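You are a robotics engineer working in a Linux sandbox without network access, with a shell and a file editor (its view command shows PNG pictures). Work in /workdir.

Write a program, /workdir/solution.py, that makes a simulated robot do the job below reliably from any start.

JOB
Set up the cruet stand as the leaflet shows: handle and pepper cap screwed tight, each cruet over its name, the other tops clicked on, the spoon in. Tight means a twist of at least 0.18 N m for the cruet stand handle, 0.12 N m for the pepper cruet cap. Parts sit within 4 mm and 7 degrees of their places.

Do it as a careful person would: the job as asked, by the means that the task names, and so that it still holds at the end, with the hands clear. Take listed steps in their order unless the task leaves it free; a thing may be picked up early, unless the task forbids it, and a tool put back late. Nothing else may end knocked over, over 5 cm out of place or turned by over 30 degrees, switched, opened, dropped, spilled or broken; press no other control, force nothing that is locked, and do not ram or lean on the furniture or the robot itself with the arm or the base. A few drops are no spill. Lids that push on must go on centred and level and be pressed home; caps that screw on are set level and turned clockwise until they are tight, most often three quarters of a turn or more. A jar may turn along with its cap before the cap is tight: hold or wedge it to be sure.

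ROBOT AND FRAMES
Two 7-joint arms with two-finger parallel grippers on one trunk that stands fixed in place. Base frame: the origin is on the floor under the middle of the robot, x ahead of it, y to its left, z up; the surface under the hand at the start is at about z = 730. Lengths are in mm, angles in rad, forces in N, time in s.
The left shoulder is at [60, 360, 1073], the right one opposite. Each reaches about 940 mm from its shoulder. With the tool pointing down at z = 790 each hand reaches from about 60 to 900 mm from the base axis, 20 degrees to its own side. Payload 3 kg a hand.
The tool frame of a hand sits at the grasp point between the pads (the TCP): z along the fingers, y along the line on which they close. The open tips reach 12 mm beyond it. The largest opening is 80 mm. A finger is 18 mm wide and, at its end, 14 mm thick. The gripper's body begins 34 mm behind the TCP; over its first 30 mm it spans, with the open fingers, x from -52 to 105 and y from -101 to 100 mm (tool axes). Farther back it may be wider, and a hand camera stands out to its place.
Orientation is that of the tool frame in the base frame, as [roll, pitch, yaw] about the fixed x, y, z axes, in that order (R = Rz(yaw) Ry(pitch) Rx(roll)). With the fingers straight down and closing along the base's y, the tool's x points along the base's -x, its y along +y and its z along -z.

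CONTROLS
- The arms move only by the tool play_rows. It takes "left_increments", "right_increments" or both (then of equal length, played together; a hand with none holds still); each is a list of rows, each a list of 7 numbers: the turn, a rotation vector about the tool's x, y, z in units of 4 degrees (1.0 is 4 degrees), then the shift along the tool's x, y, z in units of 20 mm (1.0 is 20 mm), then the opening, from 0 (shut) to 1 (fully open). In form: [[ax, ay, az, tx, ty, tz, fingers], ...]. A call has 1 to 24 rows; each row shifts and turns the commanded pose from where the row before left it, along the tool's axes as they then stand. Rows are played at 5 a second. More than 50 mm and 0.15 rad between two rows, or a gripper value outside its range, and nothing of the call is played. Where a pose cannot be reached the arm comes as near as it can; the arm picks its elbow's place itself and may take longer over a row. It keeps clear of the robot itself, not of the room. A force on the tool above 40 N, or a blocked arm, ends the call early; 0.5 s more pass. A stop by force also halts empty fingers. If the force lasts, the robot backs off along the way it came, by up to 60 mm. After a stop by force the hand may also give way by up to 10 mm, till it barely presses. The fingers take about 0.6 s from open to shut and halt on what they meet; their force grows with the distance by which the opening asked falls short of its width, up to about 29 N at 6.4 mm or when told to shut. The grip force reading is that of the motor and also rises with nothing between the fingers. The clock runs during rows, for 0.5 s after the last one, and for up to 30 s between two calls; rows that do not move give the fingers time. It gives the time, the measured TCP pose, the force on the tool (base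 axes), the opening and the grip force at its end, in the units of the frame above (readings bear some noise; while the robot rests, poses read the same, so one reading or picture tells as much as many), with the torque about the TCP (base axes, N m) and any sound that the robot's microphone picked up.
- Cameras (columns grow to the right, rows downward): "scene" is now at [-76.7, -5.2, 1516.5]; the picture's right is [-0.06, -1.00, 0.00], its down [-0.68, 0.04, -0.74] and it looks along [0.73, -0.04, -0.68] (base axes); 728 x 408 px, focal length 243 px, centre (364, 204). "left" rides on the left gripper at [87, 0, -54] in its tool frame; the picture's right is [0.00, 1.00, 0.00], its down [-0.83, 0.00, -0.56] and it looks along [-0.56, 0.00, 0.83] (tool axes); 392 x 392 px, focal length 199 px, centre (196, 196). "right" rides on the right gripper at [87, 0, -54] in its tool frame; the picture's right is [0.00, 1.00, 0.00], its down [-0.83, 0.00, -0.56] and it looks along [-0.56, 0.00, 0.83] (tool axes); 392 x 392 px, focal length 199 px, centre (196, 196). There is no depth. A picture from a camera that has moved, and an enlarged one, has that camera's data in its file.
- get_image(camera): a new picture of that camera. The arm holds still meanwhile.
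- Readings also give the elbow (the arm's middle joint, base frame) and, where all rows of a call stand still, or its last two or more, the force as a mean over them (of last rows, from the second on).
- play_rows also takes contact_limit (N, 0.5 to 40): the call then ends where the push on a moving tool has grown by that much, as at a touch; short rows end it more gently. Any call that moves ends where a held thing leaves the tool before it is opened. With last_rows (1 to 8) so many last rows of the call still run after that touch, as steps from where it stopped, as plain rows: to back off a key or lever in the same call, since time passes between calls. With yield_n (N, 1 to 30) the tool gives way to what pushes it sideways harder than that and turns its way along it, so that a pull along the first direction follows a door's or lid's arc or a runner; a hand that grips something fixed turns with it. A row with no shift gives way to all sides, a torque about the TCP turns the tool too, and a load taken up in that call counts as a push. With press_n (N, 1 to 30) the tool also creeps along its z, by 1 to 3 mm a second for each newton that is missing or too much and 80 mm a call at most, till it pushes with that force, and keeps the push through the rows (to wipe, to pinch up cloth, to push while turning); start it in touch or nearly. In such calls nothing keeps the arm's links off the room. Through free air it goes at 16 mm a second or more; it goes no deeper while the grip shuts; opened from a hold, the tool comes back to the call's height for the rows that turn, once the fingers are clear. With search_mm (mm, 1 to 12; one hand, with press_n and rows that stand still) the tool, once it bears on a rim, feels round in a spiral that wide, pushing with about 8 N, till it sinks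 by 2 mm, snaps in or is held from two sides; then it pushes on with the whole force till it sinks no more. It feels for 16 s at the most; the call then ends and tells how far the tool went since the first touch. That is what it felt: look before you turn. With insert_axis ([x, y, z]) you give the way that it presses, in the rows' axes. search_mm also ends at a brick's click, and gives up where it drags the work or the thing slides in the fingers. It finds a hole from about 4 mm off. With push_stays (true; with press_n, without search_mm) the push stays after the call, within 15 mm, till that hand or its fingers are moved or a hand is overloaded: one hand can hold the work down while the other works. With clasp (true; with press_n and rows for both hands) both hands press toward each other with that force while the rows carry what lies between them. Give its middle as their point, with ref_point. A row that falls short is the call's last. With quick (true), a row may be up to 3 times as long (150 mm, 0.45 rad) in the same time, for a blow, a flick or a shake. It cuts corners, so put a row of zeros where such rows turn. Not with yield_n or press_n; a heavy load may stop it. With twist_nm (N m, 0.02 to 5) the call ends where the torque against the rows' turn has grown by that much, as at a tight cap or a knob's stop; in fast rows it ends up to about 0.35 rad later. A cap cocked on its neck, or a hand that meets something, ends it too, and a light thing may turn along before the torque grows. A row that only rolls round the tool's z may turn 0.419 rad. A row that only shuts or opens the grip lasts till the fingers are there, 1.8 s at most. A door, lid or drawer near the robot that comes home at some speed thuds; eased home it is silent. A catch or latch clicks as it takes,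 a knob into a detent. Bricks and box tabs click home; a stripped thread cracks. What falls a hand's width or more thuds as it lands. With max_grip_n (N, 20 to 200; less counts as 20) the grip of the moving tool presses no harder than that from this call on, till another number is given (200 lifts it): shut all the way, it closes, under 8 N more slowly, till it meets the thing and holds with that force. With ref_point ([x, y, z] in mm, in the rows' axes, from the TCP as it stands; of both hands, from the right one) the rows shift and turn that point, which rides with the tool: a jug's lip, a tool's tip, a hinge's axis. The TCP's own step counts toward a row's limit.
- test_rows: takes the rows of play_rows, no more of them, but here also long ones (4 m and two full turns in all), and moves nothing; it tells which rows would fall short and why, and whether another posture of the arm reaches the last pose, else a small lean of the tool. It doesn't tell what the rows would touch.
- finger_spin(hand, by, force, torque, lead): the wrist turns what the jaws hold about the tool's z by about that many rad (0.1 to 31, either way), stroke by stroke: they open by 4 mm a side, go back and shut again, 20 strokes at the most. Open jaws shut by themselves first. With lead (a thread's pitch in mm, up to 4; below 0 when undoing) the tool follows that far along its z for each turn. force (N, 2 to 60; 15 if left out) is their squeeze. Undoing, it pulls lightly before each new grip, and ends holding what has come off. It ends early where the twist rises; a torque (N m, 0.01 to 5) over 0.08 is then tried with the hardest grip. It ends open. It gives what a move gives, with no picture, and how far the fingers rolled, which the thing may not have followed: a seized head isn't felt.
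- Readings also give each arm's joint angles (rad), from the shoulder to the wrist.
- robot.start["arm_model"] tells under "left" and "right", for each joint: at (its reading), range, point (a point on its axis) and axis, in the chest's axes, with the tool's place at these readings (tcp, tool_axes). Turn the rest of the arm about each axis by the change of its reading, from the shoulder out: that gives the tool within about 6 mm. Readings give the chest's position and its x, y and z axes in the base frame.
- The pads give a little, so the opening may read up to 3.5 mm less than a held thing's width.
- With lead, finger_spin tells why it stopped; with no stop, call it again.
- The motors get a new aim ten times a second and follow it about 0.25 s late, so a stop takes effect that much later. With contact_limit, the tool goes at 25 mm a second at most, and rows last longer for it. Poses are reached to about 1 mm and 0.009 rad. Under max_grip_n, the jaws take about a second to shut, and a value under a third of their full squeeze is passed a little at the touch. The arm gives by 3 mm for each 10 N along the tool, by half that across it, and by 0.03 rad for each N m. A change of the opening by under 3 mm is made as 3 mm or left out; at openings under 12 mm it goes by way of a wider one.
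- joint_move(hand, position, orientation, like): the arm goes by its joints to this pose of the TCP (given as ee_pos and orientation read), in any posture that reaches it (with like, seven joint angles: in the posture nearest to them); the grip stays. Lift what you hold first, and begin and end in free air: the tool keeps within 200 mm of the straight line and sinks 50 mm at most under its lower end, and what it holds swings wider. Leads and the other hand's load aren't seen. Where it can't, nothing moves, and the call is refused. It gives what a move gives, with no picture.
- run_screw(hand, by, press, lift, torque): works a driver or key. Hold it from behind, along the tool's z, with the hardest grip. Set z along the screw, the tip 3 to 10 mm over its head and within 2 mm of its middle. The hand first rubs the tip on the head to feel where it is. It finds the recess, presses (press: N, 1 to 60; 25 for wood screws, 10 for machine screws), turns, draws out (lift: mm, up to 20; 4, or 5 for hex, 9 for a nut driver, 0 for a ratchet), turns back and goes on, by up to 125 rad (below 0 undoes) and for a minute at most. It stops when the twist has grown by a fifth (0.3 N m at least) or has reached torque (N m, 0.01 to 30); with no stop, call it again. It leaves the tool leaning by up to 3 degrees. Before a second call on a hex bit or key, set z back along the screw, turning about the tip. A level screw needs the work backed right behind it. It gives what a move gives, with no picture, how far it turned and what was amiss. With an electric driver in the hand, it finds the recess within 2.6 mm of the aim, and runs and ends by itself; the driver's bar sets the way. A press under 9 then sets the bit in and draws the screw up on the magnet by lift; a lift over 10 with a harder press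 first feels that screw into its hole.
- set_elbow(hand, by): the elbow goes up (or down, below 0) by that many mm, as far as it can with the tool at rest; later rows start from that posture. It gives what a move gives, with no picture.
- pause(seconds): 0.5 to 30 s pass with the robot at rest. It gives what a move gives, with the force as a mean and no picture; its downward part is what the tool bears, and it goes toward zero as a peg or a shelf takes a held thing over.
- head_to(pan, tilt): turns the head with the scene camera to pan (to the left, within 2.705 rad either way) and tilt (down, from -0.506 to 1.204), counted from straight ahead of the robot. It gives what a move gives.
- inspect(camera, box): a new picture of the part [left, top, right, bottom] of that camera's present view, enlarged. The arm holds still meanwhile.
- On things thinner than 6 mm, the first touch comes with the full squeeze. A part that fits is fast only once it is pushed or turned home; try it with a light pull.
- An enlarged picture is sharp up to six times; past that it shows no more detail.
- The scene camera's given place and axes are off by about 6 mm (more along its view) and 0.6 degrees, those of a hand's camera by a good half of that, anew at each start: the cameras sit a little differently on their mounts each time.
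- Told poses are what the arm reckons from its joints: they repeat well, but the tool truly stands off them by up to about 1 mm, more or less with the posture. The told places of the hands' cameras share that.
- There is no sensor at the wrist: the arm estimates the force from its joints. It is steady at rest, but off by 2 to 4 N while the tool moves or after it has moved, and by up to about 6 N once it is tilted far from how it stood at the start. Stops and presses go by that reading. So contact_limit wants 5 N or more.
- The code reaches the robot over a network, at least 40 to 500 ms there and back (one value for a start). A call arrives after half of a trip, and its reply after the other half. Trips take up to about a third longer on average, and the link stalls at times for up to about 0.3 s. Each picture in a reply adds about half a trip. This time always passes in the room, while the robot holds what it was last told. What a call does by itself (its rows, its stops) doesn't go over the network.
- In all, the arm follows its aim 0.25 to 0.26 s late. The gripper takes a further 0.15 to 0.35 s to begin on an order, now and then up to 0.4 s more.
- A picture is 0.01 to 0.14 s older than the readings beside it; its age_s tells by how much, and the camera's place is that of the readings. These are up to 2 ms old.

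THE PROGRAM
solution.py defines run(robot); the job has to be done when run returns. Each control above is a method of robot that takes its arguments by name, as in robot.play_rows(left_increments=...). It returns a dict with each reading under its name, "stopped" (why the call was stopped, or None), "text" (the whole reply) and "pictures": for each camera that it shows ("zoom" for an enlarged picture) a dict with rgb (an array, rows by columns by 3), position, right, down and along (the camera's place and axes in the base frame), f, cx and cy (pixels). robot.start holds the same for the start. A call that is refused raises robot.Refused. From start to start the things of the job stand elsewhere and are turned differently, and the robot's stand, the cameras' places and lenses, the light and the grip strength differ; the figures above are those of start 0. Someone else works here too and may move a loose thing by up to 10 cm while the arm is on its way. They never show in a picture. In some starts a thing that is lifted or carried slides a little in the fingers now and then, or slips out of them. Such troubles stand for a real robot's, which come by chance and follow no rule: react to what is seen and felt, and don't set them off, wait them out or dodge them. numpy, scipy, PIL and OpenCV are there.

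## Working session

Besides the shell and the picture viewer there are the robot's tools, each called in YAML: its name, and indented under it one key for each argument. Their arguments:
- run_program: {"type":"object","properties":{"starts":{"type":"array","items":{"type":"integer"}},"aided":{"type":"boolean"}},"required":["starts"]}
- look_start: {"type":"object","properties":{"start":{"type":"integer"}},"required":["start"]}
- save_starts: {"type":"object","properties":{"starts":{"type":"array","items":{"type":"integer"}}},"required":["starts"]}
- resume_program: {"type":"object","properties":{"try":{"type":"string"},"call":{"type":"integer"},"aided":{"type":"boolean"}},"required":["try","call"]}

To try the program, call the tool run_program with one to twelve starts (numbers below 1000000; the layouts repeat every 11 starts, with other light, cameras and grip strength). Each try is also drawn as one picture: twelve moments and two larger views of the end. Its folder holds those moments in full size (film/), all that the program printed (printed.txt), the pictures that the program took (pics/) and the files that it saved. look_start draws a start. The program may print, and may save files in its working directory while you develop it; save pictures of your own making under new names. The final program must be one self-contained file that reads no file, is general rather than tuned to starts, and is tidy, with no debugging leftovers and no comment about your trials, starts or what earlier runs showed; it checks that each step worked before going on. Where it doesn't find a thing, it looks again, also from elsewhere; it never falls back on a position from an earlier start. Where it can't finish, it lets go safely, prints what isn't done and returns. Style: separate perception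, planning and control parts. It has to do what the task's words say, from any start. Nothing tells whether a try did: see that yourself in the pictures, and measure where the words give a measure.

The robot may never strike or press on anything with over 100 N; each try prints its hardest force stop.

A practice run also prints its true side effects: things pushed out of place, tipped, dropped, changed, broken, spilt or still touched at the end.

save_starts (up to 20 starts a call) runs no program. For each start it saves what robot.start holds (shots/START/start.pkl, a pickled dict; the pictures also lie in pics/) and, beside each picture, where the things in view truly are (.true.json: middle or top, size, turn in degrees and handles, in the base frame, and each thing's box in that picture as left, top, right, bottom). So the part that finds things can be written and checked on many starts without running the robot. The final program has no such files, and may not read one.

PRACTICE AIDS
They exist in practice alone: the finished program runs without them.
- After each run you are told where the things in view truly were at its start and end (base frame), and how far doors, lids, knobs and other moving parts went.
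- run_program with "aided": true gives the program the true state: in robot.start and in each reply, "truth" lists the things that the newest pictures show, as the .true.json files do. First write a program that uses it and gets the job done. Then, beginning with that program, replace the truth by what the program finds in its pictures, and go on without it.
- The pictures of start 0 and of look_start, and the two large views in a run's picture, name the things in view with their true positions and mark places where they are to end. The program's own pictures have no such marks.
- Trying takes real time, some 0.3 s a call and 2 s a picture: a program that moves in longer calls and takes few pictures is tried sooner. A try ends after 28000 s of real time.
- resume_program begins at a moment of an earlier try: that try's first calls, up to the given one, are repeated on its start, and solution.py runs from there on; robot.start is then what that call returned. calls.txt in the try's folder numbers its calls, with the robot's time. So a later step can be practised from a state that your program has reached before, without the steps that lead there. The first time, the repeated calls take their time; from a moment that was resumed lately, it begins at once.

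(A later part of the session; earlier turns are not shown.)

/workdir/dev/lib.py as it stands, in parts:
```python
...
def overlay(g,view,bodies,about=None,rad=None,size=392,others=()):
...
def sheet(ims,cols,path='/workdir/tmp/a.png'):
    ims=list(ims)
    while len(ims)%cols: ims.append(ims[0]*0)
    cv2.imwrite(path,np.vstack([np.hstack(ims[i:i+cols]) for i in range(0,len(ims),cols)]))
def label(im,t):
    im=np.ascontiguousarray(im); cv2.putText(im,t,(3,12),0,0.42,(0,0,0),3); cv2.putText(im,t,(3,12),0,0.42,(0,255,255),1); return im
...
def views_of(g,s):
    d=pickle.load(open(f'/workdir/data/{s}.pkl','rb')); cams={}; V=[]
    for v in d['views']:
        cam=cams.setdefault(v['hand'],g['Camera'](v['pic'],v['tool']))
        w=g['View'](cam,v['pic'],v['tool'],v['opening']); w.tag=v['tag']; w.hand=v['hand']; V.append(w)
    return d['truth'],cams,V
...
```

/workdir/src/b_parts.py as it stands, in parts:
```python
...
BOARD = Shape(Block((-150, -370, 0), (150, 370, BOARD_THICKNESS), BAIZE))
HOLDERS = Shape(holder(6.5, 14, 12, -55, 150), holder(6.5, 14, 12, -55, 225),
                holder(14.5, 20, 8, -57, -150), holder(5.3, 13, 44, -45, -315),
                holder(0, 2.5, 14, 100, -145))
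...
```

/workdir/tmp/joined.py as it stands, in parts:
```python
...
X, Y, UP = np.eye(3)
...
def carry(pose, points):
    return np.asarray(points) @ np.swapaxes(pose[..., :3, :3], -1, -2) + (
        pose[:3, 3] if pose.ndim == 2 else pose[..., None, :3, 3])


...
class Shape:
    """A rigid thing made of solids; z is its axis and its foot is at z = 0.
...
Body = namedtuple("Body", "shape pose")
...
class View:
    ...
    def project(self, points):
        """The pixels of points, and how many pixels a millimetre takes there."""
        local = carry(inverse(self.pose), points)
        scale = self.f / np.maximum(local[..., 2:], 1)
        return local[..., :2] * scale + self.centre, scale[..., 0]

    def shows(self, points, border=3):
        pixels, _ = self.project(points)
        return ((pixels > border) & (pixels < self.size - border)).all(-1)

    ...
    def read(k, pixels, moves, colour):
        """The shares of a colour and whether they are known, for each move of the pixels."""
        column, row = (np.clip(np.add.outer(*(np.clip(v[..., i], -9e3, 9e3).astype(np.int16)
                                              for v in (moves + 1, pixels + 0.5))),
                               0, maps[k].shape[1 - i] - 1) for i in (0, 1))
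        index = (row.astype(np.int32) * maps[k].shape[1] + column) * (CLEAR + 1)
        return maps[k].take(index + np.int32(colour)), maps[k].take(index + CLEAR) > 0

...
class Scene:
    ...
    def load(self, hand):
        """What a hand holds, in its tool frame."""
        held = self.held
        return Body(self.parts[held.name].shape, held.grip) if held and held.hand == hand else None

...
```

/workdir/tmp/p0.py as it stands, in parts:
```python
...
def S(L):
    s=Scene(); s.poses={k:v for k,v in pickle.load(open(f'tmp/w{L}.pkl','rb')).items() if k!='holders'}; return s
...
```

```bash
cd /workdir && cat src/e_control.py src/f_handling.py
```

```text
# =============================================================================
# Control
# =============================================================================

class Mishap(Exception):
    """A step did not go as planned."""


class Refusal(Mishap):
    """The robot would not carry out a call."""


class Link:
    """The robot's calls, and its latest readings."""

    def __init__(self, robot):
        self.robot, self.readings = robot, dict(robot.start)

    def __call__(self, name, **arguments):
        try:
            reply = getattr(self.robot, name)(**arguments)
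        except self.robot.Refused as refusal:
            raise Refusal(f"{name} was refused: {refusal}") from refusal
        self.readings.update(reply)
        return reply


class Arm:
    """One arm with its gripper and its camera.  Moves start from the measured pose."""

    def __init__(self, link, hand):
        self.link, self.hand, self.opening = link, hand, 80.0
        self.camera = Camera(link.readings["pictures"][hand], self.tool)

    def reading(self, name):
        return np.array(self.link.readings[f"{self.hand}_{name}"])

    @property
    def tool(self):
        return pose_of(Rotation.from_euler("xyz", self.reading("orientation")).as_matrix(),
                       self.reading("ee_pos"))

    @property
    def joints(self):
        return self.reading("joint angles")

    @property
    def width(self):
        return float(self.reading("gripper_width"))

    def rows(self, poses):
        rows = []
        for a, b in zip([self.tool, *poses], poses):
            move, spin = step_between(a, b)
            rows.append([*(np.degrees(spin) / 4).tolist(), *(move @ a[:3, :3] / 20).tolist(),
                         self.opening / 80])
        return rows

    def play(self, rows, **options):
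        """Plays rows till one of the calls is stopped, and gives the last reply."""
        for i in range(0, len(rows), 24):
            reply = self.link("play_rows", **{f"{self.hand}_increments": rows[i:i + 24]}, **options)
            if reply["stopped"]:
                break
        return reply

    def stay(self, count, **options):
        return self.play(self.rows([self.tool] * count), **options)

    def can_follow(self, way):
        rows = self.rows(subdivide([self.tool, *way], 400, 90))
        reply = self.link("test_rows", **{f"{self.hand}_increments": rows})
        return f"{self.hand} hand would fall short" not in reply

    def try_way(self, way, step=25, angle=7, **options):
        """Goes along a chain of poses by steps of that size, as far as it gets."""
        return self.play(self.rows(subdivide([self.tool, *way], step, angle)), **options)

    def follow(self, way, step=25, angle=7, **options):
        reply = self.try_way(way, step, angle, **options)
        move, spin = step_between(self.tool, way[-1])
        if np.linalg.norm(move) > 10 or np.linalg.norm(spin) > 0.1:
            raise Mishap(f"the {self.hand} hand fell short: {reply['stopped'] or 'out of reach'}")

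    def swing(self, pose, joints=None):
        """Goes to a pose by the joints, and tells whether the robot found a way."""
        angles = Rotation.from_matrix(pose[:3, :3]).as_euler("xyz")
        posture = {} if joints is None else {"like": joints.tolist()}
        try:
            reply = self.link("joint_move", hand=self.hand, position=pose[:3, 3].tolist(),
                              orientation=angles.tolist(), **posture)
        except Refusal:
            return False
        if reply["stopped"]:
            raise Mishap(f"the {self.hand} arm was stopped: {reply['stopped']}")
        self.rest()
        return True

    def rest(self, seconds=0.5):
        self.link("pause", seconds=seconds)

    def open_to(self, opening):
        if opening != self.opening:
            self.opening = float(min(opening, 80))
            self.stay(3)

    def shut_on(self, width):
        self.open_to(0)
        self.rest()
        self.check_width(width)

    def check_width(self, width):
        if not -4.5 < self.width - width < 2.5:
            raise Mishap(f"the {self.hand} grip is {self.width:.0f} mm wide instead of {width:.0f}")

    def downward(self):
        return (-self.tool[2, :3]).tolist()

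    def press(self, force, count=8, **options):
        """Pushes straight down; the next move has to be a retreat."""
        return self.stay(count, press_n=force, insert_axis=self.downward(), **options)

    def twist(self, angle, step, **options):
        """Turns a downward tool clockwise round its own axis."""
        count = int(np.ceil(abs(angle) / step))
        return self.play([[0, 0, angle / count / 4, 0, 0, 0, self.opening / 80]] * count, **options)

    def torque(self):
        self.rest(1)
        return self.reading("moment")[2]

    def look(self, point, radius, load=None):
        """An enlarged picture of what lies within a radius of a point."""
        self.rest()
        local = carry(inverse(self.tool @ self.camera.mount @ self.camera.error), point)
        scale, size = self.camera.f / max(local[2], 20), self.camera.size
        half = np.clip(1.1 * scale * radius, size / 12, size / 2)
        middle = np.clip(size / 2 + scale * local[:2], half, size - half)
        reply = self.link("inspect", camera=self.hand, box=np.r_[middle - half, middle + half].tolist())
        return View(self.camera, reply["pictures"]["zoom"], self.tool, self.width, load)


# =============================================================================
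# Handling: looking for things, taking them and putting them in place
# =============================================================================

SEARCH_ORDER = ("frame", "mustard lid", "oil stopper", "vinegar stopper", "oil cruet",
                "vinegar cruet", "handle", "spoon", "mustard cruet", "pepper cap", "pepper cruet")


class Handler:
    """Joins perception, planning and control into checked actions; a failed check is a Mishap."""

    def __init__(self, robot):
        link = Link(robot)
        self.arms = {hand: Arm(link, hand) for hand in HANDS}
        self.planner, self.scene = Planner(robot.start), Scene()
        self.parked = set()

    # ---- getting about

    def arm(self, hand):
        """The arm of a hand, once the other one is out of its way."""
        self.park(*(other for other in HANDS if other != hand))
        self.parked.discard(hand)
        return self.arms[hand]

    def park(self, *hands):
        for hand in [hand for hand in hands if hand not in self.parked]:
            self.swing(self.arms[hand], placed(pointing(0, 20, 180), (500, HANDS[hand] * 450, 1150)))
            self.parked.add(hand)

    def ways(self, arm, start, end):
        return self.planner.crossings(arm.hand, start, end, arm.width, self.scene.obstacles(),
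                                      self.scene.load(arm.hand))

    def swing(self, arm, pose, then=None):
        """Rises and goes by the joints to a high pose, in a posture that suits the next one."""
        kinematics, high = self.planner.arms[arm.hand], staging(arm.hand, arm.tool)
        above = raised(arm.tool, high[2, 3] - arm.tool[2, 3])
        arm.try_way(next(self.ways(arm, arm.tool, high), [above, high]))
        if arm.tool[2, 3] < high[2, 3] - 60:
            arm.swing(high, kinematics.best(high, arm.joints)[0][0])
        near = arm.joints if then is None else kinematics.best(then)[0][0]
        joints = kinematics.best(pose, near)[0][0]
        if not arm.swing(pose, joints):
            plain = placed(pointing(0, 0), (520, HANDS[arm.hand] * 200, pose[2, 3] + 30))
            arm.swing(plain, kinematics.best(plain, (joints + arm.joints) / 2)[0][0])
            if not (arm.swing(pose, joints) or arm.swing(pose)):
                self.planner.shunned.append((arm.hand, pose if then is None else then))
                raise Mishap(f"the {arm.hand} arm found no way by its joints")

    def travel(self, arm, goal, *then):
        """Takes a hand over everything to a pose, in a posture that can go on to further poses."""
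        kinematics, high = self.planner.arms[arm.hand], staging(arm.hand, goal)
        lowest = min((goal, *then), key=lambda pose: pose[2, 3])
        onward = [*then, goal, *next(self.ways(arm, goal, high), [])]
        for afresh in (False, True):
            if afresh:
                self.swing(arm, high, lowest)
            elif not kinematics.keeps_posture(arm.joints, arm.tool, goal):
                continue
            way = next((way for way in islice(self.ways(arm, arm.tool, goal), 2)
                        if arm.can_follow(way + onward * (not afresh) + list(then) * afresh)), None)
            if way:
                arm.follow(way)
                if afresh or kinematics.room(arm.joints) > 0.12:
                    return
        self.planner.shunned.append((arm.hand, lowest))
        raise Mishap(f"the {arm.hand} arm found no way")

    # ---- looking

    def look(self, arm, point, radius):
        return arm.look(point, radius, self.scene.load(arm.hand))

    def get_bearings(self, attempt):
        """Finds base, board and leaflet from high up, and calibrates both cameras on the base."""
        scene, views = self.scene, []
        for hand, side in HANDS.items():
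            arm, place = self.arms[hand], (640 - 50 * attempt, side * (300 - 30 * attempt), 1150)
            self.swing(arm, placed(pointing(0, 20, 180), place))
            views.append(self.look(arm, np.array([place[0], 0, TABLE_HEIGHT]), 1000))
            arm.follow([placed(pointing(0, 55, 180), place)])
            views.append(self.look(arm, np.array([place[0], 0, TABLE_HEIGHT]), 1000))
        self.parked.clear()
        scene.poses.clear()
        base = find_large("base", views[::2], [], ((450, -350), (1000, 350)),
                          TABLE_HEIGHT + BOARD_THICKNESS)
        if base.support < 0.4:
            raise Mishap("the base was not found")
        for view in views[::2]:
            balance(view.camera, view, fit(Body(BASE, base.pose), [view], [], LEVEL).pose)
        for name, centre, reach in (("board", 0 * X, 160), ("leaflet", 240 * X, 160)):
            found = find_large(name, views, [], square(base.pose[:3, 3] + centre, reach), TABLE_HEIGHT)
            if found.support < LEAST_SUPPORT:
                raise Mishap(f"the {name} was not found")
            scene.poses[name] = found.pose @ turn(UP, 180 * (found.pose[0, 0] < 0))
        scene.poses["base"] = base.pose
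        floor = np.mean([self.calibrate(hand) for hand in HANDS])
        for name, level in (("base", 0), ("board", BOARD_THICKNESS), ("leaflet", BOARD_THICKNESS)):
            scene.poses[name][2, 3] = floor - level
            if level:
                scene.poses[name] = fit(scene.body(name), views, [], LEVEL, (10,) + FAR).pose

    def calibrate(self, hand):
        """Calibrates a hand's camera, and gives the height of the board's top."""
        scene, arm = self.scene, self.arm(hand)
        for _ in range(3):
            middle, views = scene.poses["base"][:3, 3] + PLATE * UP, []
            poses = calibration_poses(arm.camera, HANDS[hand], middle)
            for pose in compress(poses, self.planner.workable(hand, poses, 80, scene.obstacles())):
                self.travel(arm, pose)
                views.append(self.look(arm, middle, 85))
            if len(views) > 4:
                base = fit(scene.body("base"), views[:1], [], LEVEL, (12,) + FAR).pose
                balance(arm.camera, views[0], base)
                base, agreed = calibrate(arm.camera, views, base)
                if agreed:
                    scene.poses["base"] = base
                    return base[2, 3]
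            arm.camera.error, arm.camera.gain = np.eye(4), np.ones(3, np.float32)
            self.find_stand(hand)
        raise Mishap(f"the {hand} camera could not be calibrated")

    def survey(self, names, margin=0):
        """Pictures the whole board and its surroundings, and searches there for parts."""
        scene, views = self.scene, []
        middle = scene.poses["board"][:3, 3] + BOARD_THICKNESS * UP
        for hand, side in HANDS.items():
            arm, attitude = self.arm(hand), pointing(0, 25, 180)
            for x, y in ((-20 - margin, 330), (-70 + margin / 2, 70)):
                eye = middle + (x, side * y, 470)
                self.travel(arm, placed(attitude, eye - (attitude @ arm.camera.mount)[:3, 3]))
                views += [self.look(arm, middle + (x, side * y, 0), 160 + margin)
                          for x, y in product((-110, 150), (110, 380))]
        scene.refit_board(views)
        if not scene.track_stand(views):
            scene.find_stand(views)
        region = middle[:2] - (230, 480) - margin, middle[:2] + (260, 480) + margin
        for name in names:
            scene.poses.pop(name, None)
        for name in names:
            scene.find(name, views, region)

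    def overview(self, point, radius, hand=None):
        """Two pictures of a place from above."""
        scene = self.scene
        hands = sorted(HANDS, key=lambda one: 120 * (one in self.parked) - HANDS[one] * point[1])
        for hand in [scene.held.hand] if scene.held else [hand] if hand else hands:
            arm = self.arms[hand]
            for poses in overview_poses(arm.camera, point):
                if self.planner.workable(hand, poses, 80, scene.obstacles()).all():
                    views = []
                    for pose in sorted(poses, key=lambda one: np.linalg.norm(one - arm.tool)):
                        self.travel(self.arm(hand), pose)
                        views.append(self.look(arm, point, radius))
                    return views
        raise Mishap("no hand can look there")

    def find_stand(self, hand=None):
        if not self.scene.find_stand(self.overview(self.scene.centre("base"), 200, hand)):
            raise Mishap("the stand was not found")

    def study(self, name):
        """Finds a loose part anew, and its neighbours if they have moved; gives the pictures."""
        scene = self.scene
        for margin in (0, 0, 40, 80):
            if name not in scene.poses:
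                self.survey([name], margin)
            if name in scene.poses:
                centre = scene.centre(name)
                views = self.overview(centre, 150)
                if not scene.find(name, views, square(centre, 140), leaning=True):
                    del scene.poses[name]
                elif np.linalg.norm(scene.centre(name) - centre) < 40:
                    for other in scene.loose():
                        if other != name and not scene.still_there(other, views):
                            scene.find(other, views, square(scene.centre(other), 130))
                    return views
        raise Mishap(f"the {name} was not found")

    # ---- taking and leaving

    def pick_up(self, move, views):
        scene, arm, name = self.scene, self.arm(move.hand), move.name
        part, planned, ready = scene.parts[name], scene.poses[name], drawn_back(move.source, RUN_UP)
        arm.open_to(move.width + 2 * PLAY)
        self.travel(arm, raised(ready, 85), ready, move.source, raised(move.source, 90))
        for pose in (raised(ready, 85), ready):
            arm.follow([pose])
            views = views + [self.look(arm, scene.centre(name), part.shape.radius + 20)]
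            if not scene.refit(name, views):
                raise Mishap(f"the {name} is no longer where it was")
        tool = carried_along(part, move.source, planned, scene.poses[name])
        if hand_gaps(tool[None], arm.opening, scene.obstacles(name))[0] < 1:
            raise Mishap(f"the {name} lies otherwise than it seemed")
        arm.follow([drawn_back(tool, RUN_UP - 10), drawn_back(tool, 8)], 5, contact_limit=8)
        arm.follow([tool], 4, contact_limit=8)
        arm.shut_on(move.width)
        scene.held = Held(name, move.hand, inverse(tool) @ scene.poses[name], move.width)
        arm.follow([raised(tool, 30)], 8)
        self.check_load(arm)

    def check_load(self, arm):
        """Makes sure that the part is still in the hand, and finds how it sits there."""
        held = self.scene.held
        arm.check_width(held.width)
        shape = self.scene.parts[held.name].shape
        view = self.look(arm, carry(arm.tool @ held.grip, shape.centre), shape.radius + 15)
        self.scene.refit_held(view)

    def let_go(self, arm):
        """Opens the fingers and draws the hand back along them."""
        held, tool = self.scene.held, arm.tool
        self.scene.poses[held.name], self.scene.held = tool @ held.grip, None
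        arm.open_to(held.width + 2 * PLAY)
        arm.follow([drawn_back(tool, RUN_UP)], 10)

    def put_down(self, move):
        arm, tool = self.arms[move.hand], move.target
        self.travel(arm, raised(tool, 40), tool, drawn_back(tool, RUN_UP))
        self.check_load(arm)
        tool = carried_along(self.scene.parts[move.name], tool, tool @ self.scene.held.grip,
                             move.station.pose)
        arm.follow([raised(tool, 8)], 10)
        arm.try_way([raised(tool, -SPOT_DROP - 5)], 1.5, contact_limit=6)
        self.let_go(arm)

    def aim(self, arm, views, tool):
        """Looks at the stand and the held part, and gives the tool's pose for the part's seat."""
        scene, name = self.scene, self.scene.held.name
        host = scene.parts[name].host
        arm.check_width(scene.held.width)
        on_stand = host in scene.on_stand
        views.append(self.look(arm, scene.seat(name)[:3, 3], 75 if on_stand else 50))
        scene.refit_held(views[-1])
        if not (scene.track_host(host, views) if on_stand else scene.refit(host, views)):
            raise Mishap(f"the {host} is no longer where it was")
        return carried_along(scene.parts[name], tool, tool @ scene.held.grip, scene.seat(name))

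    def insert(self, move):
        """Lowers the held part onto its seat, and tells by how much it stopped short of it."""
        arm, tool, lift, views = self.arms[move.hand], move.target, move.station.lift, []
        entry, hover, above = (shift(offset) for offset in lift[1:4])
        self.travel(arm, above @ tool, hover @ tool, entry @ tool, tool, drawn_back(tool, RUN_UP))
        for offset in (hover, entry):
            tool = self.aim(arm, views, tool)
            arm.follow([offset @ tool], 10)
        tool = self.aim(arm, views, tool)
        arm.follow([entry @ tool], 3)
        arm.try_way([raised(tool, -2)], 2, contact_limit=6)
        return arm.tool[2, 3] - tool[2, 3]

    def bring(self, name, stations):
        """Takes a part, by way of other spots if need be, and gives the move to one of the stations."""
        scene = self.scene
        for _ in range(8):
            views = [] if scene.held else self.study(name)
            wanted, carried = stations(), scene.held.name if scene.held else name
            move = (self.planner.next_move(name, scene, wanted) if carried == name
                    else self.planner.clearing(carried, scene, scene.centre("base")))
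            if not move:
                raise Mishap(f"no way was found to handle the {carried}")
            if not scene.held:
                self.pick_up(move, views)
                move = self.planner.transfer(move.name, scene, [move.station]) or move
            if any(move.station is station for station in wanted):
                return move
            self.put_down(move)
        raise Mishap(f"the {name} did not get there")
```

```bash
cd /workdir && cat src/g_job.py dev/tail.py dev/build.py dev/lg.sh dev/lib.py tmp/p0.py tmp/p1.py tmp/t11.py
```

```text
# =============================================================================
# The job
# =============================================================================

CLICKING = ("oil stopper", "vinegar stopper", "mustard lid")
HANDLE_TWIST, CAP_TWIST = 0.18, 0.12    # N m asked for
TWIST_MARGIN = 0.09                     # N m on top, for the error of the reading
ATTEMPTS = 5


class Job:
    def __init__(self, robot):
        self.handler = Handler(robot)
        self.scene, self.planner = self.handler.scene, self.handler.planner
        self.done = []

    def steps(self):
        def mounting(*names):
            return [(f"the {name} in its place", partial(self.mount, name)) for name in names]

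        return [("the things found", self.look_round), ("room made", self.make_room),
                *mounting("frame", "handle"), ("the handle tight", self.tighten_handle),
                *mounting("oil cruet", "vinegar cruet"), ("the pepper cap tight", self.cap_pepper),
                *mounting("pepper cruet", "mustard cruet", *CLICKING, "spoon")]

    def look_round(self, attempt):
        self.handler.get_bearings(attempt)
        self.handler.survey(SEARCH_ORDER)

    def make_room(self, attempt):
        """Brings forward what the stand would hem in later."""
        handler, scene = self.handler, self.scene
        for name in list(self.planner.hemmed_in(scene)):
            views = handler.study(name)
            move = self.planner.clearing(name, scene, scene.centre("base"))
            if move:
                handler.pick_up(move, views)
                handler.put_down(move)

    def set_on(self, name):
        """Takes a part to its seat and lowers it there; the hand still holds it."""
        handler, scene = self.handler, self.scene
        part = scene.parts[name]
        move = handler.bring(name, lambda: [
            seat_station(part, scene.poses[part.host], scene.centre("base"))])
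        arm = handler.arms[move.hand]
        for _ in range(3):
            short = handler.insert(move)
            print(name, "short", round(short, 1))
            if short < part.depth / 2 or short < 8 and name == "pepper cap":
                return arm
            arm.try_way([raised(arm.tool, part.depth + 8 - short)], 5)
        raise Mishap(f"the {name} would not go on")

    def mount(self, name, attempt):
        handler, scene = self.handler, self.scene
        arm = self.set_on(name)
        if name in CLICKING:
            for force in (10, 18, 26):
                arm.press(force)
            arm.press(1)
        handler.let_go(arm)
        scene.mount(name, scene.seat(name))
        handler.look(arm, scene.centre(name), 60)
        arm.follow([raised(arm.tool, 85)])

    def tighten_handle(self, attempt):
        handler, scene = self.handler, self.scene
        arm = handler.arm("right")
        arm.open_to(30)
        for stroke in range(10):
            bow = scene.poses["handle"]
            azimuth = wrap(heading(bow[:3, 0]) - 90, 180) + 90
            tool = placed(pointing(azimuth, 0), scene.poses["base"][:3, 3] + 177 * UP)
            if stroke:
                arm.twist(-180, 20)
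                arm.follow([raised(tool, 30)])
            else:
                handler.travel(arm, raised(tool, 30), tool, *(tool @ turn(UP, a) for a in (90, 180)))
            views = [handler.look(arm, scene.centre("handle") - 30 * UP, 110)]
            arm.follow([tool], 8, contact_limit=8)
            arm.shut_on(7.6)
            arm.press(10, 4)
            reply = arm.twist(180, 7.5, press_n=10, twist_nm=0.25)
            if reply["stopped"]:
                print("stroke", stroke, heading(-arm.tool[:3, 0]) - azimuth)
                arm.press(15, 4, push_stays=True)
                for _ in range(3):
                    print(arm.torque())
                    arm.twist(3, 1.5, press_n=15, push_stays=True)
                print(arm.torque())
                arm.press(1)
                arm.open_to(30)
                print("open", arm.torque())
                scene.poses["handle"] = turn(UP, heading(arm.tool[:3, 0]) - heading(bow[:3, 0]), bow[:3, 3]) @ raised(bow, -2)
                arm.follow([raised(arm.tool, 50)])
                return
            arm.open_to(30)
            arm.follow([raised(placed(arm.tool, tool[:3, 3]), 30)], 15)
        raise Mishap("the handle did not get tight")

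    def cap_pepper(self, attempt):
        handler, scene = self.handler, self.scene
        raise SystemExit

    def run(self):
        for goal, step in self.steps():
            for attempt in range(ATTEMPTS):
                if goal in self.done:
                    break
                try:
                    step(attempt)
                    self.done.append(goal)
                except Mishap as mishap:
                    print(f"Toward {goal}: {mishap}.")
                    return


def run(robot):
    Job(robot).run()


# ---- development only
import pickle, time, base64, traceback, zlib
RESUME = None
_L = open("log.txt", "a"); _S = {"n": 0, "truth": {}, "views": [], "t0": time.time()}
TRUE={'base':'cruet stand base','frame':'cruet ring frame','handle':'cruet stand handle','pepper cap':'pepper cruet cap','mustard lid':'mustard cruet lid','spoon':'mustard spoon','board':'green baize board','leaflet':'cruet stand leaflet'}
np.set_printoptions(suppress=True, linewidth=200, precision=1)
def note(*a): print(*a, file=_L, flush=True)
def desc(T):
    z=T[:3,2]; lean=angle_between(z,-UP); az=heading(z) if lean>3 else heading(-T[:3,0]); return '%s az%.0f l%.0f r%d'%(T[:3,3],az,lean,180*(T[2,0]>0.06))
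_STD=("stopped","text","clock","pictures","truth","chest position","chest axes","head pan, tilt","arm_model")
_call = Link.__call__
def _logged(self, name, **k):
    _S["n"] += 1
    try: r = _call(self, name, **k)
    except Refusal as e: note("   ", _S["n"], "REFUSED", e, k if name == "joint_move" else ""); raise
    for t in r.get("truth", []): _S["truth"][t["name"]] = (t, _S["n"])
    extra = {a: b for a, b in r.items() if a not in _STD and not a.startswith(("left_", "right_")) and "joints allow" not in a}
    h = k.get("hand") or k.get("camera") or next((a[:-11] for a in k if a.endswith("_increments")), None)
    if name in ("play_rows", "joint_move", "finger_spin"):
        R = self.readings; T = pose_of(Rotation.from_euler("xyz", R[h + "_orientation"]).as_matrix(), R[h + "_ee_pos"])
        o = {a: b for a, b in k.items() if a in ("press_n", "contact_limit", "twist_nm", "search_mm")}
        note("   ", _S["n"], name[:5], h[0], len(k.get(h + "_increments", [])), o or "", desc(T), "F", np.array(R[h + "_ft_force"]), "Mz", R[h + "_moment"][2], "w", R[h + "_gripper_width"], "q", np.array(R[h + "_joint angles"])[3:], (r["stopped"] or "")[:110], extra or "")
    elif extra and name != "inspect" and (name != "test_rows" or any("short" in a for a in extra)): note("   ", _S["n"], name, str(extra)[:260])
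    return r
Link.__call__ = _logged
_look = Arm.look
def _looked(self, point, radius, load=None):
    v = _look(self, point, radius, load); v.n = _S["n"]; sc = _S["job"].scene
    pic = {a: b for a, b in self.link.readings["pictures"]["zoom"].items() if a != "rgb"}
    _S["views"].append(dict(n=v.n, hand=self.hand, pic=pic, tool=v.tool, width=self.width, error=self.camera.error, gain=self.camera.gain, mount=self.camera.mount, poses=dict(sc.poses), held=sc.held and tuple(sc.held), on=list(sc.on_stand), capped=sc.parts["pepper cruet"] is CAPPED, truth={a: b[0] for a, b in _S["truth"].items() if b[1] == v.n}))
    pickle.dump(_S["views"], open("views.pkl", "wb")); note("    look", v.n, "pic", len(_S["views"]))
    return v
Arm.look = _looked
def err(sc, name):
    t = _S["truth"].get(TRUE.get(name, name))
    if name not in sc.poses: return "-"
    P = sc.poses[name]; c = carry(P, PARTS[name].shape.centre); tilt = angle_between(P[:3, 2], UP)
    if not t: return "%s t%.0f" % (c, tilt)
    return "err %s t%.0f/%.0f y%.0f/%.0f@%d" % (c - t[0]["centre"], tilt, t[0]["tilt"], heading(P[:3, 0]), t[0]["yaw"], _S["n"] - t[1])
_fit = fit
def fit(*a, **k):
    _S["fit"] = _fit(*a, **k); return _S["fit"]
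def _wrap(cls, m, after=None):
    f = getattr(cls, m)
    def g(self, *a, **k):
        if not after: note(m, *[x if isinstance(x, str) else "%s %s %s -> %s" % (x.name, x.hand, desc(x.source), desc(x.target)) for x in a if isinstance(x, (str, Move))], "[%.0fs]" % (time.time() - _S["t0"]))
        r = f(self, *a, **k)
        if after: note("  ", m, after(self, r, *a))
        return r
    setattr(cls, m, g)
for m in ("study", "pick_up", "put_down", "insert", "let_go", "survey", "calibrate", "find_stand"): _wrap(Handler, m)
_wrap(Scene, "find", lambda s, r, n, *a: "%s %s s%.2f %s" % (n, r, s.supports.get(n, 0), err(s, n)))
_wrap(Scene, "refit", lambda s, r, n, *a: "%s %s s%.2f %s" % (n, r, _S["fit"].support, err(s, n)))
_wrap(Scene, "track_stand", lambda s, r, *a: "%s s%.2f %s" % (r, _S["fit"].support, err(s, "base")))
_wrap(Scene, "find_stand", lambda s, r, *a: "%s %s" % (r, err(s, "base")))
_wrap(Scene, "refit_held", lambda s, r, *a: "%s s%.2f seen %.0f %s in tool %s lean %.1f" % (s.held.name, r.support, r.seen, err(s, s.held.name), s.held.grip[:3, 3], np.degrees(np.arctan2(s.held.grip[0, 2], -s.held.grip[2, 2]))))
_steps = Job.steps
def _marked(self):
    def mark(goal, step):
        def go(*a):
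            h = self.handler; sc = self.scene
            state = dict(n=_S["n"], start=_S["start"], job={a: b for a, b in vars(self).items() if a not in ("handler", "scene", "planner")}, parked=h.parked,
                         scene={a: b for a, b in vars(sc).items() if a not in ("parts", "held")}, held=sc.held and tuple(sc.held), capped=sc.parts["pepper cruet"] is CAPPED,
                         arms={a: (b.opening, vars(b.camera)) for a, b in h.arms.items()})
            pickle.dump(state, open("state%d.pkl" % _S["n"], "wb")); note("=====", goal, a, "call", _S["n"], "[%.0fs]" % (time.time() - _S["t0"]))
            try: return step(*a)
            except Mishap as e: note("!!!!! MISHAP", e); raise
        return goal, go
    return [mark(*s) for s in _steps(self)]
Job.steps = _marked
def run(robot):
    if RESUME:
        st = pickle.loads(zlib.decompress(base64.b64decode(RESUME))); robot.start.update(st["start"]); _S["n"] = st["n"]
    _S["start"] = {"arm_model": robot.start["arm_model"], "chest position": robot.start["chest position"], "pictures": {h: {**robot.start["pictures"][h], "rgb": [0] * 392} for h in HANDS}}
    job = _S["job"] = Job(robot)
    if RESUME:
        vars(job).update(st["job"]); vars(job.scene).update(st["scene"]); job.scene.held = st["held"] and Held(*st["held"]); job.handler.parked = st["parked"]
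        if st["capped"]: job.scene.parts["pepper cruet"] = CAPPED
        for a, (o, c) in st["arms"].items(): job.handler.arms[a].opening = o; vars(job.handler.arms[a].camera).update(c)
    try: job.run()
    except SystemExit: pass
    note("END [%.0fs]" % (time.time() - _S["t0"]))
import sys,glob,base64,zlib
src=''.join(open(f).read() for f in sorted(glob.glob('/workdir/src/[a-y]_*.py')))
if sys.argv[1:2]!=['final']:
    tail=open('/workdir/dev/tail.py').read()
    if sys.argv[1:]:
        f=glob.glob(f'/workdir/runs/{sys.argv[1]}*/state{sys.argv[2]}.pkl')[0]
        tail=tail.replace('RESUME = None','RESUME = %r'%base64.b64encode(zlib.compress(open(f,'rb').read())).decode())
    src+=tail
compile(src,'solution.py','exec'); open('/workdir/solution.py','w').write(src)
#!/bin/bash
# lg.sh run [from-pattern] : condensed log
f=$(ls -d /workdir/runs/$1*)/log.txt
sed -n "/${2:-.}/,\$p" $f | grep -vE '^    look' | grep -vE '^    [0-9]+ play_ [lr] [0-9]+  \[.*\]  *$' | cut -c1-${3:-200}
import pickle,glob,sys,time,os
def load(*names):
    g={'__name__':'sol'}
    src=''.join(open(f).read() for f in sorted(glob.glob('/workdir/src/[a-y]_*.py')) if not names or os.path.basename(f)[0] in names)
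    open('/workdir/tmp/joined.py','w').write(src)
    exec(compile(src,'/workdir/tmp/joined.py','exec'),g); return g
import numpy as np, cv2
np.set_printoptions(suppress=True,linewidth=200,precision=2)
TRUE={'base':'cruet stand base','frame':'cruet ring frame','handle':'cruet stand handle','pepper cap':'pepper cruet cap','mustard lid':'mustard cruet lid','spoon':'mustard spoon','board':'green baize board','leaflet':'cruet stand leaflet'}
def tname(n): return TRUE.get(n,n)
def overlay(g,view,bodies,about=None,rad=None,size=392,others=()):
    im=np.clip(view.rgb*view.camera.gain,0,255).astype(np.uint8)[...,::-1]
    if about is None: c=view.size/2; h=view.size[0]/2
    else:
        c,sc=view.project(about); h=rad*sc
    k=size/(2*h); M=np.array([[k,0,-(c[0]-h-0.5)*k-0.5],[0,k,-(c[1]-h-0.5)*k-0.5]])
    im=cv2.warpAffine(im,M,(size,size),flags=cv2.INTER_CUBIC)
    for b in bodies:
        L=view.visible_outline(b,[o for o in others if o is not b])
        uv=(view.project(g['carry'](b.pose,L.point))[0]-(c-h))*k
        for (u,v),col in zip(uv,L.inside):
            if 0<=u<size and 0<=v<size: im[max(int(v-.5),0):int(v+1.5),max(int(u-.5),0):int(u+1.5)]=(255,255,0) if col==8 else (255,0,255)
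    return im
def sheet(ims,cols,path='/workdir/tmp/a.png'):
    ims=list(ims)
    while len(ims)%cols: ims.append(ims[0]*0)
    cv2.imwrite(path,np.vstack([np.hstack(ims[i:i+cols]) for i in range(0,len(ims),cols)]))
def label(im,t):
    im=np.ascontiguousarray(im); cv2.putText(im,t,(3,12),0,0.42,(0,0,0),3); cv2.putText(im,t,(3,12),0,0.42,(0,255,255),1); return im
PAL=np.array([(0,255,255),(0,0,255),(90,90,90),(255,255,255),(255,0,0),(0,0,0),(30,90,150),(0,90,0),(0,0,0)],float)
def classes(g,view):
    return (g['colour_shares'](view.rgb*view.camera.gain)@PAL).clip(0,255).astype(np.uint8)
def views_of(g,s):
    d=pickle.load(open(f'/workdir/data/{s}.pkl','rb')); cams={}; V=[]
    for v in d['views']:
        cam=cams.setdefault(v['hand'],g['Camera'](v['pic'],v['tool']))
        w=g['View'](cam,v['pic'],v['tool'],v['opening']); w.tag=v['tag']; w.hand=v['hand']; V.append(w)
    return d['truth'],cams,V
def true_pose(g,T,n,guess=None):
    t=T[tname(n)]; sh=g['PARTS'][n].shape
    if t['tilt']<3: R=g['turn'](g['UP'],t['yaw'])
    else: R=g['placed'](guess,(0,0,0))
    P=g['placed'](R,np.array(t['centre'],float)-g['carry'](R,sh.centre))
    if t['tilt']<3: P[2,3]=741.7
    return P
import sys; sys.path.insert(0,'dev'); from lib import *
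g=load(); globals().update(g)
st=pickle.load(open('shots/0/start.pkl','rb'))
P=Planner(st)
def S(L):
    s=Scene(); s.poses={k:v for k,v in pickle.load(open(f'tmp/w{L}.pkl','rb')).items() if k!='holders'}; return s
def desc(T):
    z=T[:3,2]; lean=angle_between(z,-UP); az=heading(z) if lean>1 else heading(-T[:3,0]); return 'az%.0f l%.0f r%d'%(az,lean,180*(T[2,0]>0.05))
exec(open('tmp/p0.py').read())
def show(m,s,spot,t):
    G=inverse(s.poses[m.name])@m.source; ob=s.obstacles(m.name)
    print('  ',m.name,m.hand[0],'h%.0f'%G[2,3],desc(m.source),'->',desc(m.target),'SPOT %s t%.0f'%(m.station.pose[:2,3].round(),angle_between(m.station.pose[:3,2],UP)) if spot else '',hand_gaps(np.array([m.source,m.target]),m.width+10,ob).round(),'%.0fs'%(time.time()-t),flush=True)
    s.poses[m.name]=m.station.pose
for L in map(int,sys.argv[1:]):
    s=S(L); print('layout',L)
    for n in list(P.hemmed_in(s)):
        t=time.time(); m=P.clearing(n,s,s.centre('base'))
        if m: show(m,s,1,t)
        else: print('   hemmed',n,'stays')
    print('   --')
    for n in ORDER:
        if n=='pepper cap': s.parts['pepper cruet']=CAPPED; del s.poses['pepper cap']; continue
        part=s.parts[n]
        for k in range(4):
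            t=time.time(); stn=seat_station(part,s.poses[part.host],s.poses['base'][:3,3]); m=P.next_move(n,s,[stn])
            if m is None: print('  ',n,'NO PLAN %.0fs'%(time.time()-t)); s.poses[n]=stn.pose; break
            show(m,s,m.station is not stn,t)
            if m.station is stn: break
        s.on_stand.append(n)
        if n=='handle': s.poses[n]=s.poses['base']@shift(0,0,66)@turn(UP,90)
exec(open('tmp/p0.py').read())
cals=pickle.load(open('tmp/cals.pkl','rb'))
for L in (0,2,3,4,5,6,7,8,9,10):
    s=S(L); T,cams,V=views_of(g,L)
    for h in cams: cams[h].error,cams[h].gain,_=cals[L][h]
    V=[v for v in V if v.tag=='survey']; old=s.poses['board']; s.refit_board(V); b=s.poses['board']; o=''
    for sol in HOLDERS.solids:
        f=fit(Body(Shape(sol),b),V,[],LEVEL); c=sol.place[:3,3]; o+=' %s'%(carry(inverse(b)@f.pose,c)-c)[:2].round(1)
    print(L,(b-old)[:2,3].round(1),(b[:2,3]-T[tname('board')]['centre'][:2]).round(1),o)
    w=pickle.load(open(f'tmp/w{L}.pkl','rb')); w['board']=w['holders']=b; pickle.dump(w,open(f'tmp/w{L}.pkl','wb'))
```

View /workdir/start0/pics/000_scene.png

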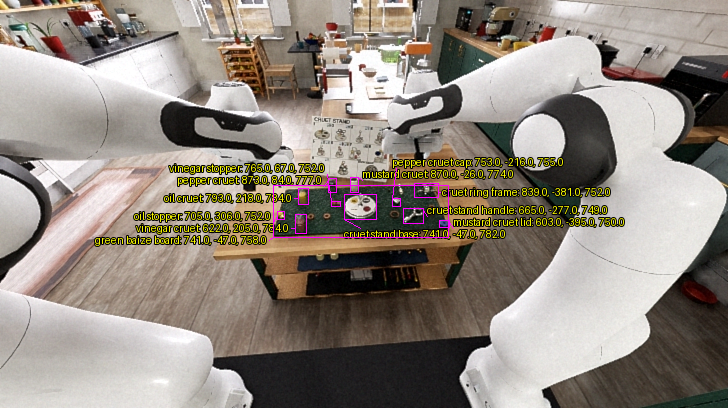

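```bash
cd /workdir && export OMP_NUM_THREADS=1 OPENBLAS_NUM_THREADS=1 && sed -i 's/holder(6.5, 14, 12, -55, 150), holder(6.5, 14, 12, -55, 225)/holder(6.5, 14, 12, -60, 150), holder(6.5, 14, 12, -60, 220)/; s/holder(14.5, 20, 8, -57, -150), holder(5.3, 13, 44, -45, -315)/holder(14.5, 20, 8, -60, -150), holder(5.3, 13, 44, -43, -318)/' src/b_parts.py && time python tmp/t11.py; ls runs | tail -5; cat shots/0/pics/000_scene.true.json | head -c 3000
```

```text
0 [ 0. -0.] [0.5 0.5]  [0.1 0.3] [-0.1  0.4] [-0.1 -0.2] [0.1 0.1] [ 0.5 -0. ]
2 [0. 0.] [-0.   0.3]  [-0.7  0.9] [-0.5  1.1] [-0.1 -0.8] [0.2 1.6] [ 0.3 -1. ]
3 [0. 0.] [0.7 0. ]  [-0.2  0.2] [-0.2  0.8] [-0.3 -0.6] [-0.5 -0.2] [ 0.2 -0.4]
4 [ 0. -0.] [ 0.4 -0.6]  [-0.4 -0.6] [-0.2 -0.2] [-0.2  0.1] [-2.4 -1.8] [0.4 0.6]
5 [-0.  0.] [-0.8  0.3]  [-0.5  1.5] [-0.4  1.9] [-0.2 -1. ] [0.8 2.2] [ 0.4 -1.1]
6 [ 0. -0.] [-0.1 -0.5]  [-0.3  0. ] [-0.1  0.4] [ 0.1 -0.1] [0.1 2.1] [ 0.6 -0.3]
7 [-0. -0.] [ 0.1 -0.6]  [-0.1 -0.3] [-0.2  0. ] [-0.  -0.2] [-1.5  1.5] [0.2 0.1]
8 [0. 0.] [ 0.4 -0.6]  [-0.1 -0.1] [-0.2  0.2] [-0.2 -0.1] [0.2 1.6] [ 0.1 -0.2]
9 [-0. -0.] [-0.1 -0.1]  [ 0.1 -0.2] [ 0.1 -0.1] [-0.2  0.6] [0.6 2.6] [0.1 0.8]
10 [-0.  0.] [-0.1  0.3]  [-0.5 -0.5] [-0.3  0. ] [0.2 0.4] [-0.2  1.2] [1.8 0.2]
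023_start31
023_start32
024_start0
025_start0
026_start0
{"time_s": 0.0, "things": [{"name": "cruet stand base", "centre": [741.0, -47.0, 782.0], "size": [148.0, 148.0, 80.0], "yaw": -91.0, "tilt": 0, "foot_top_z": [742.0, 822.0], "box": [344, 194, 376, 219]}, {"name": "cruet ring frame", "centre": [839.0, -381.0, 752.0], "size": [104.0, 104.0, 21.0], "yaw": 88.0, "tilt": 0, "foot_top_z": [742.0, 763.0], "box": [414, 183, 438, 197]}, {"name": "oil cruet", "centre": [793.0, 218.0, 784.0], "size": [38.0, 38.0, 84.0], "yaw": -1.0, "tilt": 0, "foot_top_z": [742.0, 826.0], "box": [298, 188, 308, 204]}, {"name": "vinegar cruet", "centre": [622.0, 205.0, 784.0], "size": [38.0, 38.0, 84.0], "yaw": -77.0, "tilt": 0, "foot_top_z": [742.0, 826.0], "box": [295, 214, 306, 233]}, {"name": "pepper cruet", "centre": [873.0, 84.0, 777.0], "size": [38.0, 38.0, 70.0], "yaw": 131.0, "tilt": 0, "foot_top_z": [742.0, 812.0], "box": [328, 178, 336, 192]}, {"name": "mustard cruet", "centre": [870.0, -26.0, 774.0], "size": [38.0, 38.0, 64.0], "yaw": 7.0, "tilt": 0, "foot_top_z": [742.0, 806.0], "box": [350, 177, 358, 192]}, {"name": "mustard spoon", "centre": [851.0, -253.0, 751.0], "size": [17.0, 17.0, 68.0], "yaw": -92.0, "tilt": 95, "foot_top_z": [739.0, 764.0]}, {"name": "cruet stand handle", "centre": [665.0, -277.0, 749.0], "size": [48.0, 18.0, 115.0], "yaw": 36.0, "tilt": 92, "foot_top_z": [735.0, 763.0], "box": [403, 208, 423, 223]}, {"name": "oil stopper", "centre": [705.0, 306.0, 752.0], "size": [23.0, 23.0, 37.0], "yaw": 164.0, "tilt": 82, "foot_top_z": [737.0, 768.0], "box": [277, 211, 284, 219]}, {"name": "vinegar stopper", "centre": [765.0, 67.0, 752.0], "size": [21.0, 21.0, 43.0], "yaw": -2.0, "tilt": 91, "foot_top_z": [740.0, 765.0], "box": [331, 201, 340, 206]}, {"name": "pepper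 cruet cap", "centre": [753.0, -216.0, 755.0], "size": [34.0, 34.0, 26.0], "yaw": 173.0, "tilt": 0, "foot_top_z": [742.0, 768.0], "box": [392, 198, 400, 206]}, {"name": "mustard cruet lid", "centre": [603.0, -395.0, 750.0], "size": [38.0, 38.0, 16.0], "yaw": -141.0, "tilt": 0, "foot_top_z": [742.0, 758.0], "box": [439, 220, 449, 227]}, {"name": "green baize board", "centre": [741.0, -47.0, 758.0], "size": [740.0, 300.0, 56.0], "yaw": -91.0, "tilt": 0, "foot_top_z": [730.0, 786.0], "box": [273, 185, 448, 237]}]}
real	0m19.804s
user	0m19.525s
sys	0m0.161s
```

```bash
cd /workdir && export OMP_NUM_THREADS=1 OPENBLAS_NUM_THREADS=1 && cat > tmp/t12.py <<'E'
exec(open('tmp/p0.py').read())
cals=pickle.load(open('tmp/cals.pkl','rb')); ims=[]
for L in (0,3,4,7):
    s=S(L); T,cams,V=views_of(g,L)
    for h in cams: cams[h].error,cams[h].gain,_=cals[L][h]
    b=s.poses['board']; sol=HOLDERS.solids[3]; c=carry(b,sol.place[:3,3]+20*UP)
    vs=sorted([v for v in V if v.shows(c,30)],key=lambda v:-v.project(c)[1])[:3]
    for v in vs: ims.append(label(overlay(g,v,[Body(Shape(sol),b)],c,45,300),'%d %s'%(L,v.tag)))
sheet(ims,4)
E
python tmp/t12.py; (python tmp/p1.py 0 2 3 4 5 > tmp/o1.txt & python tmp/p1.py 6 7 8 9 10 > tmp/o2.txt; wait); grep -hE 'layout|NO PLAN|SPOT|hemmed' tmp/o1.txt tmp/o2.txt; ls pics tmp | head -100
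```

```text
layout 0
   mustard cruet r h59 az30 l40 r180 -> az60 l40 r180 SPOT [636. 136.] t0 [12. 12.] 3s
   pepper cruet l h70 az-30 l30 r180 -> az-45 l30 r180 SPOT [634.  46.] t0 [12. 12.] 12s
layout 2
   handle r h12 az-174 l2 r0 -> az90 l2 r0 SPOT [ 816. -141.] t92 [ 8. 11.] 1s
   oil cruet l h83 az0 l20 r180 -> az-30 l20 r180 SPOT [ 616. -169.] t0 [12. 12.] 6s
   pepper cruet l h70 az-0 l20 r180 -> az-45 l20 r180 SPOT [ 755. -119.] t0 [12. 12.] 10s
   vinegar stopper l h1 az74 l1 r0 -> az4 l15 r0 SPOT [755. -97.] t91 [8. 5.] 5s
   mustard lid r h11 az3 l36 r180 -> az-90 l20 r180 SPOT [ 755. -111.] t90 [ 5. 12.] 3s
   spoon r h25 az144 l5 r0 -> az90 l5 r0 SPOT [ 755. -105.] t95 [ 6. 11.] 9s
layout 3
   handle NO PLAN 2s
   pepper cruet l h70 az30 l10 r180 -> az-45 l10 r180 SPOT [ 636. -200.] t0 [12. 12.] 10s
   vinegar stopper l h22 az-121 l1 r0 -> az4 l15 r180 SPOT [ 636. -179.] t91 [6. 7.] 3s
layout 4
   handle r h44 az-40 l28 r180 -> az-90 l28 r180 SPOT [ 805. -193.] t92 [4. 7.] 1s
   oil cruet l h8 az-31 l31 r180 -> az90 l20 r180 SPOT [635. -83.] t90 [ 6. 12.] 7s
   pepper cruet l h46 az-90 l20 r0 -> az45 l70 r180 SPOT [635. -41.] t0 [12. 12.] 11s
layout 5
   oil stopper r h30 az70 l18 r180 -> az-90 l18 r180 SPOT [ 742. -109.] t82 [ 8. 11.] 1s
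   pepper cruet l h70 az15 l10 r180 -> az-60 l10 r180 SPOT [ 632. -131.] t0 [12. 12.] 10s
   oil stopper r h29 az90 l2 r0 -> az90 l2 r0 SPOT [ 632. -112.] t82 [11. 11.] 4s
   spoon r h23 az141 l7 r180 -> az-90 l5 r180 SPOT [771. -83.] t95 [ 7. 11.] 7s
layout 6
   spoon r h4 az-109 l17 r180 -> az-90 l15 r180 SPOT [ 635. -237.] t95 [ 4. 11.] 4s
   handle r h47 az-177 l12 r0 -> az0 l12 r0 SPOT [ 913. -240.] t92 [5. 8.] 1s
   pepper cruet l h67 az-92 l0 r0 -> az15 l90 r180 SPOT [635. -41.] t0 [12. 12.] 12s
layout 7
   vinegar stopper l h22 az-9 l30 r180 -> az90 l1 r0 SPOT [635. 371.] t91 [3. 9.] 1s
   pepper cruet l h69 az0 l40 r180 -> az-30 l40 r180 SPOT [ 775. -171.] t0 [12. 12.] 9s
   mustard cruet NO PLAN 4s
layout 8
   pepper cruet l h46 az-15 l40 r180 -> az75 l40 r180 SPOT [636. 339.] t0 [12. 12.] 3s
   vinegar stopper l h22 az-88 l1 r0 -> az90 l1 r0 SPOT [786. 251.] t91 [6. 9.] 1s
   spoon r h23 az114 l5 r180 -> az-90 l5 r180 SPOT [ 775. -157.] t95 [ 8. 11.] 10s
layout 9
   handle r h11 az-97 l2 r0 -> az90 l2 r0 SPOT [ 849. -348.] t92 [ 8. 11.] 1s
   pepper cruet l h69 az-0 l40 r180 -> az15 l40 r180 SPOT [635.   3.] t0 [12. 12.] 10s
layout 10
   vinegar stopper l h22 az-85 l15 r0 -> az90 l1 r0 SPOT [635. 101.] t91 [4. 9.] 6s
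pics:

tmp:
a.png
b.png
cal.py
cal0.npy
cals.pkl
col.py
joined.py
k.py
m.py
o1
o1.txt
o2
o2.txt
p0.py
p1.py
p2.py
p3.py
p4.py
p5.py
prof
run.py
t1.py
t10.py
t11.py
t12.py
t2.py
t3.py
t4.py
t5.py
t6.py
t7.py
t8.py
t9.py
w0.pkl
w1.pkl
w10.pkl
w2.pkl
w3.pkl
w4.pkl
w5.pkl
w6.pkl
w7.pkl
w8.pkl
w9.pkl
```

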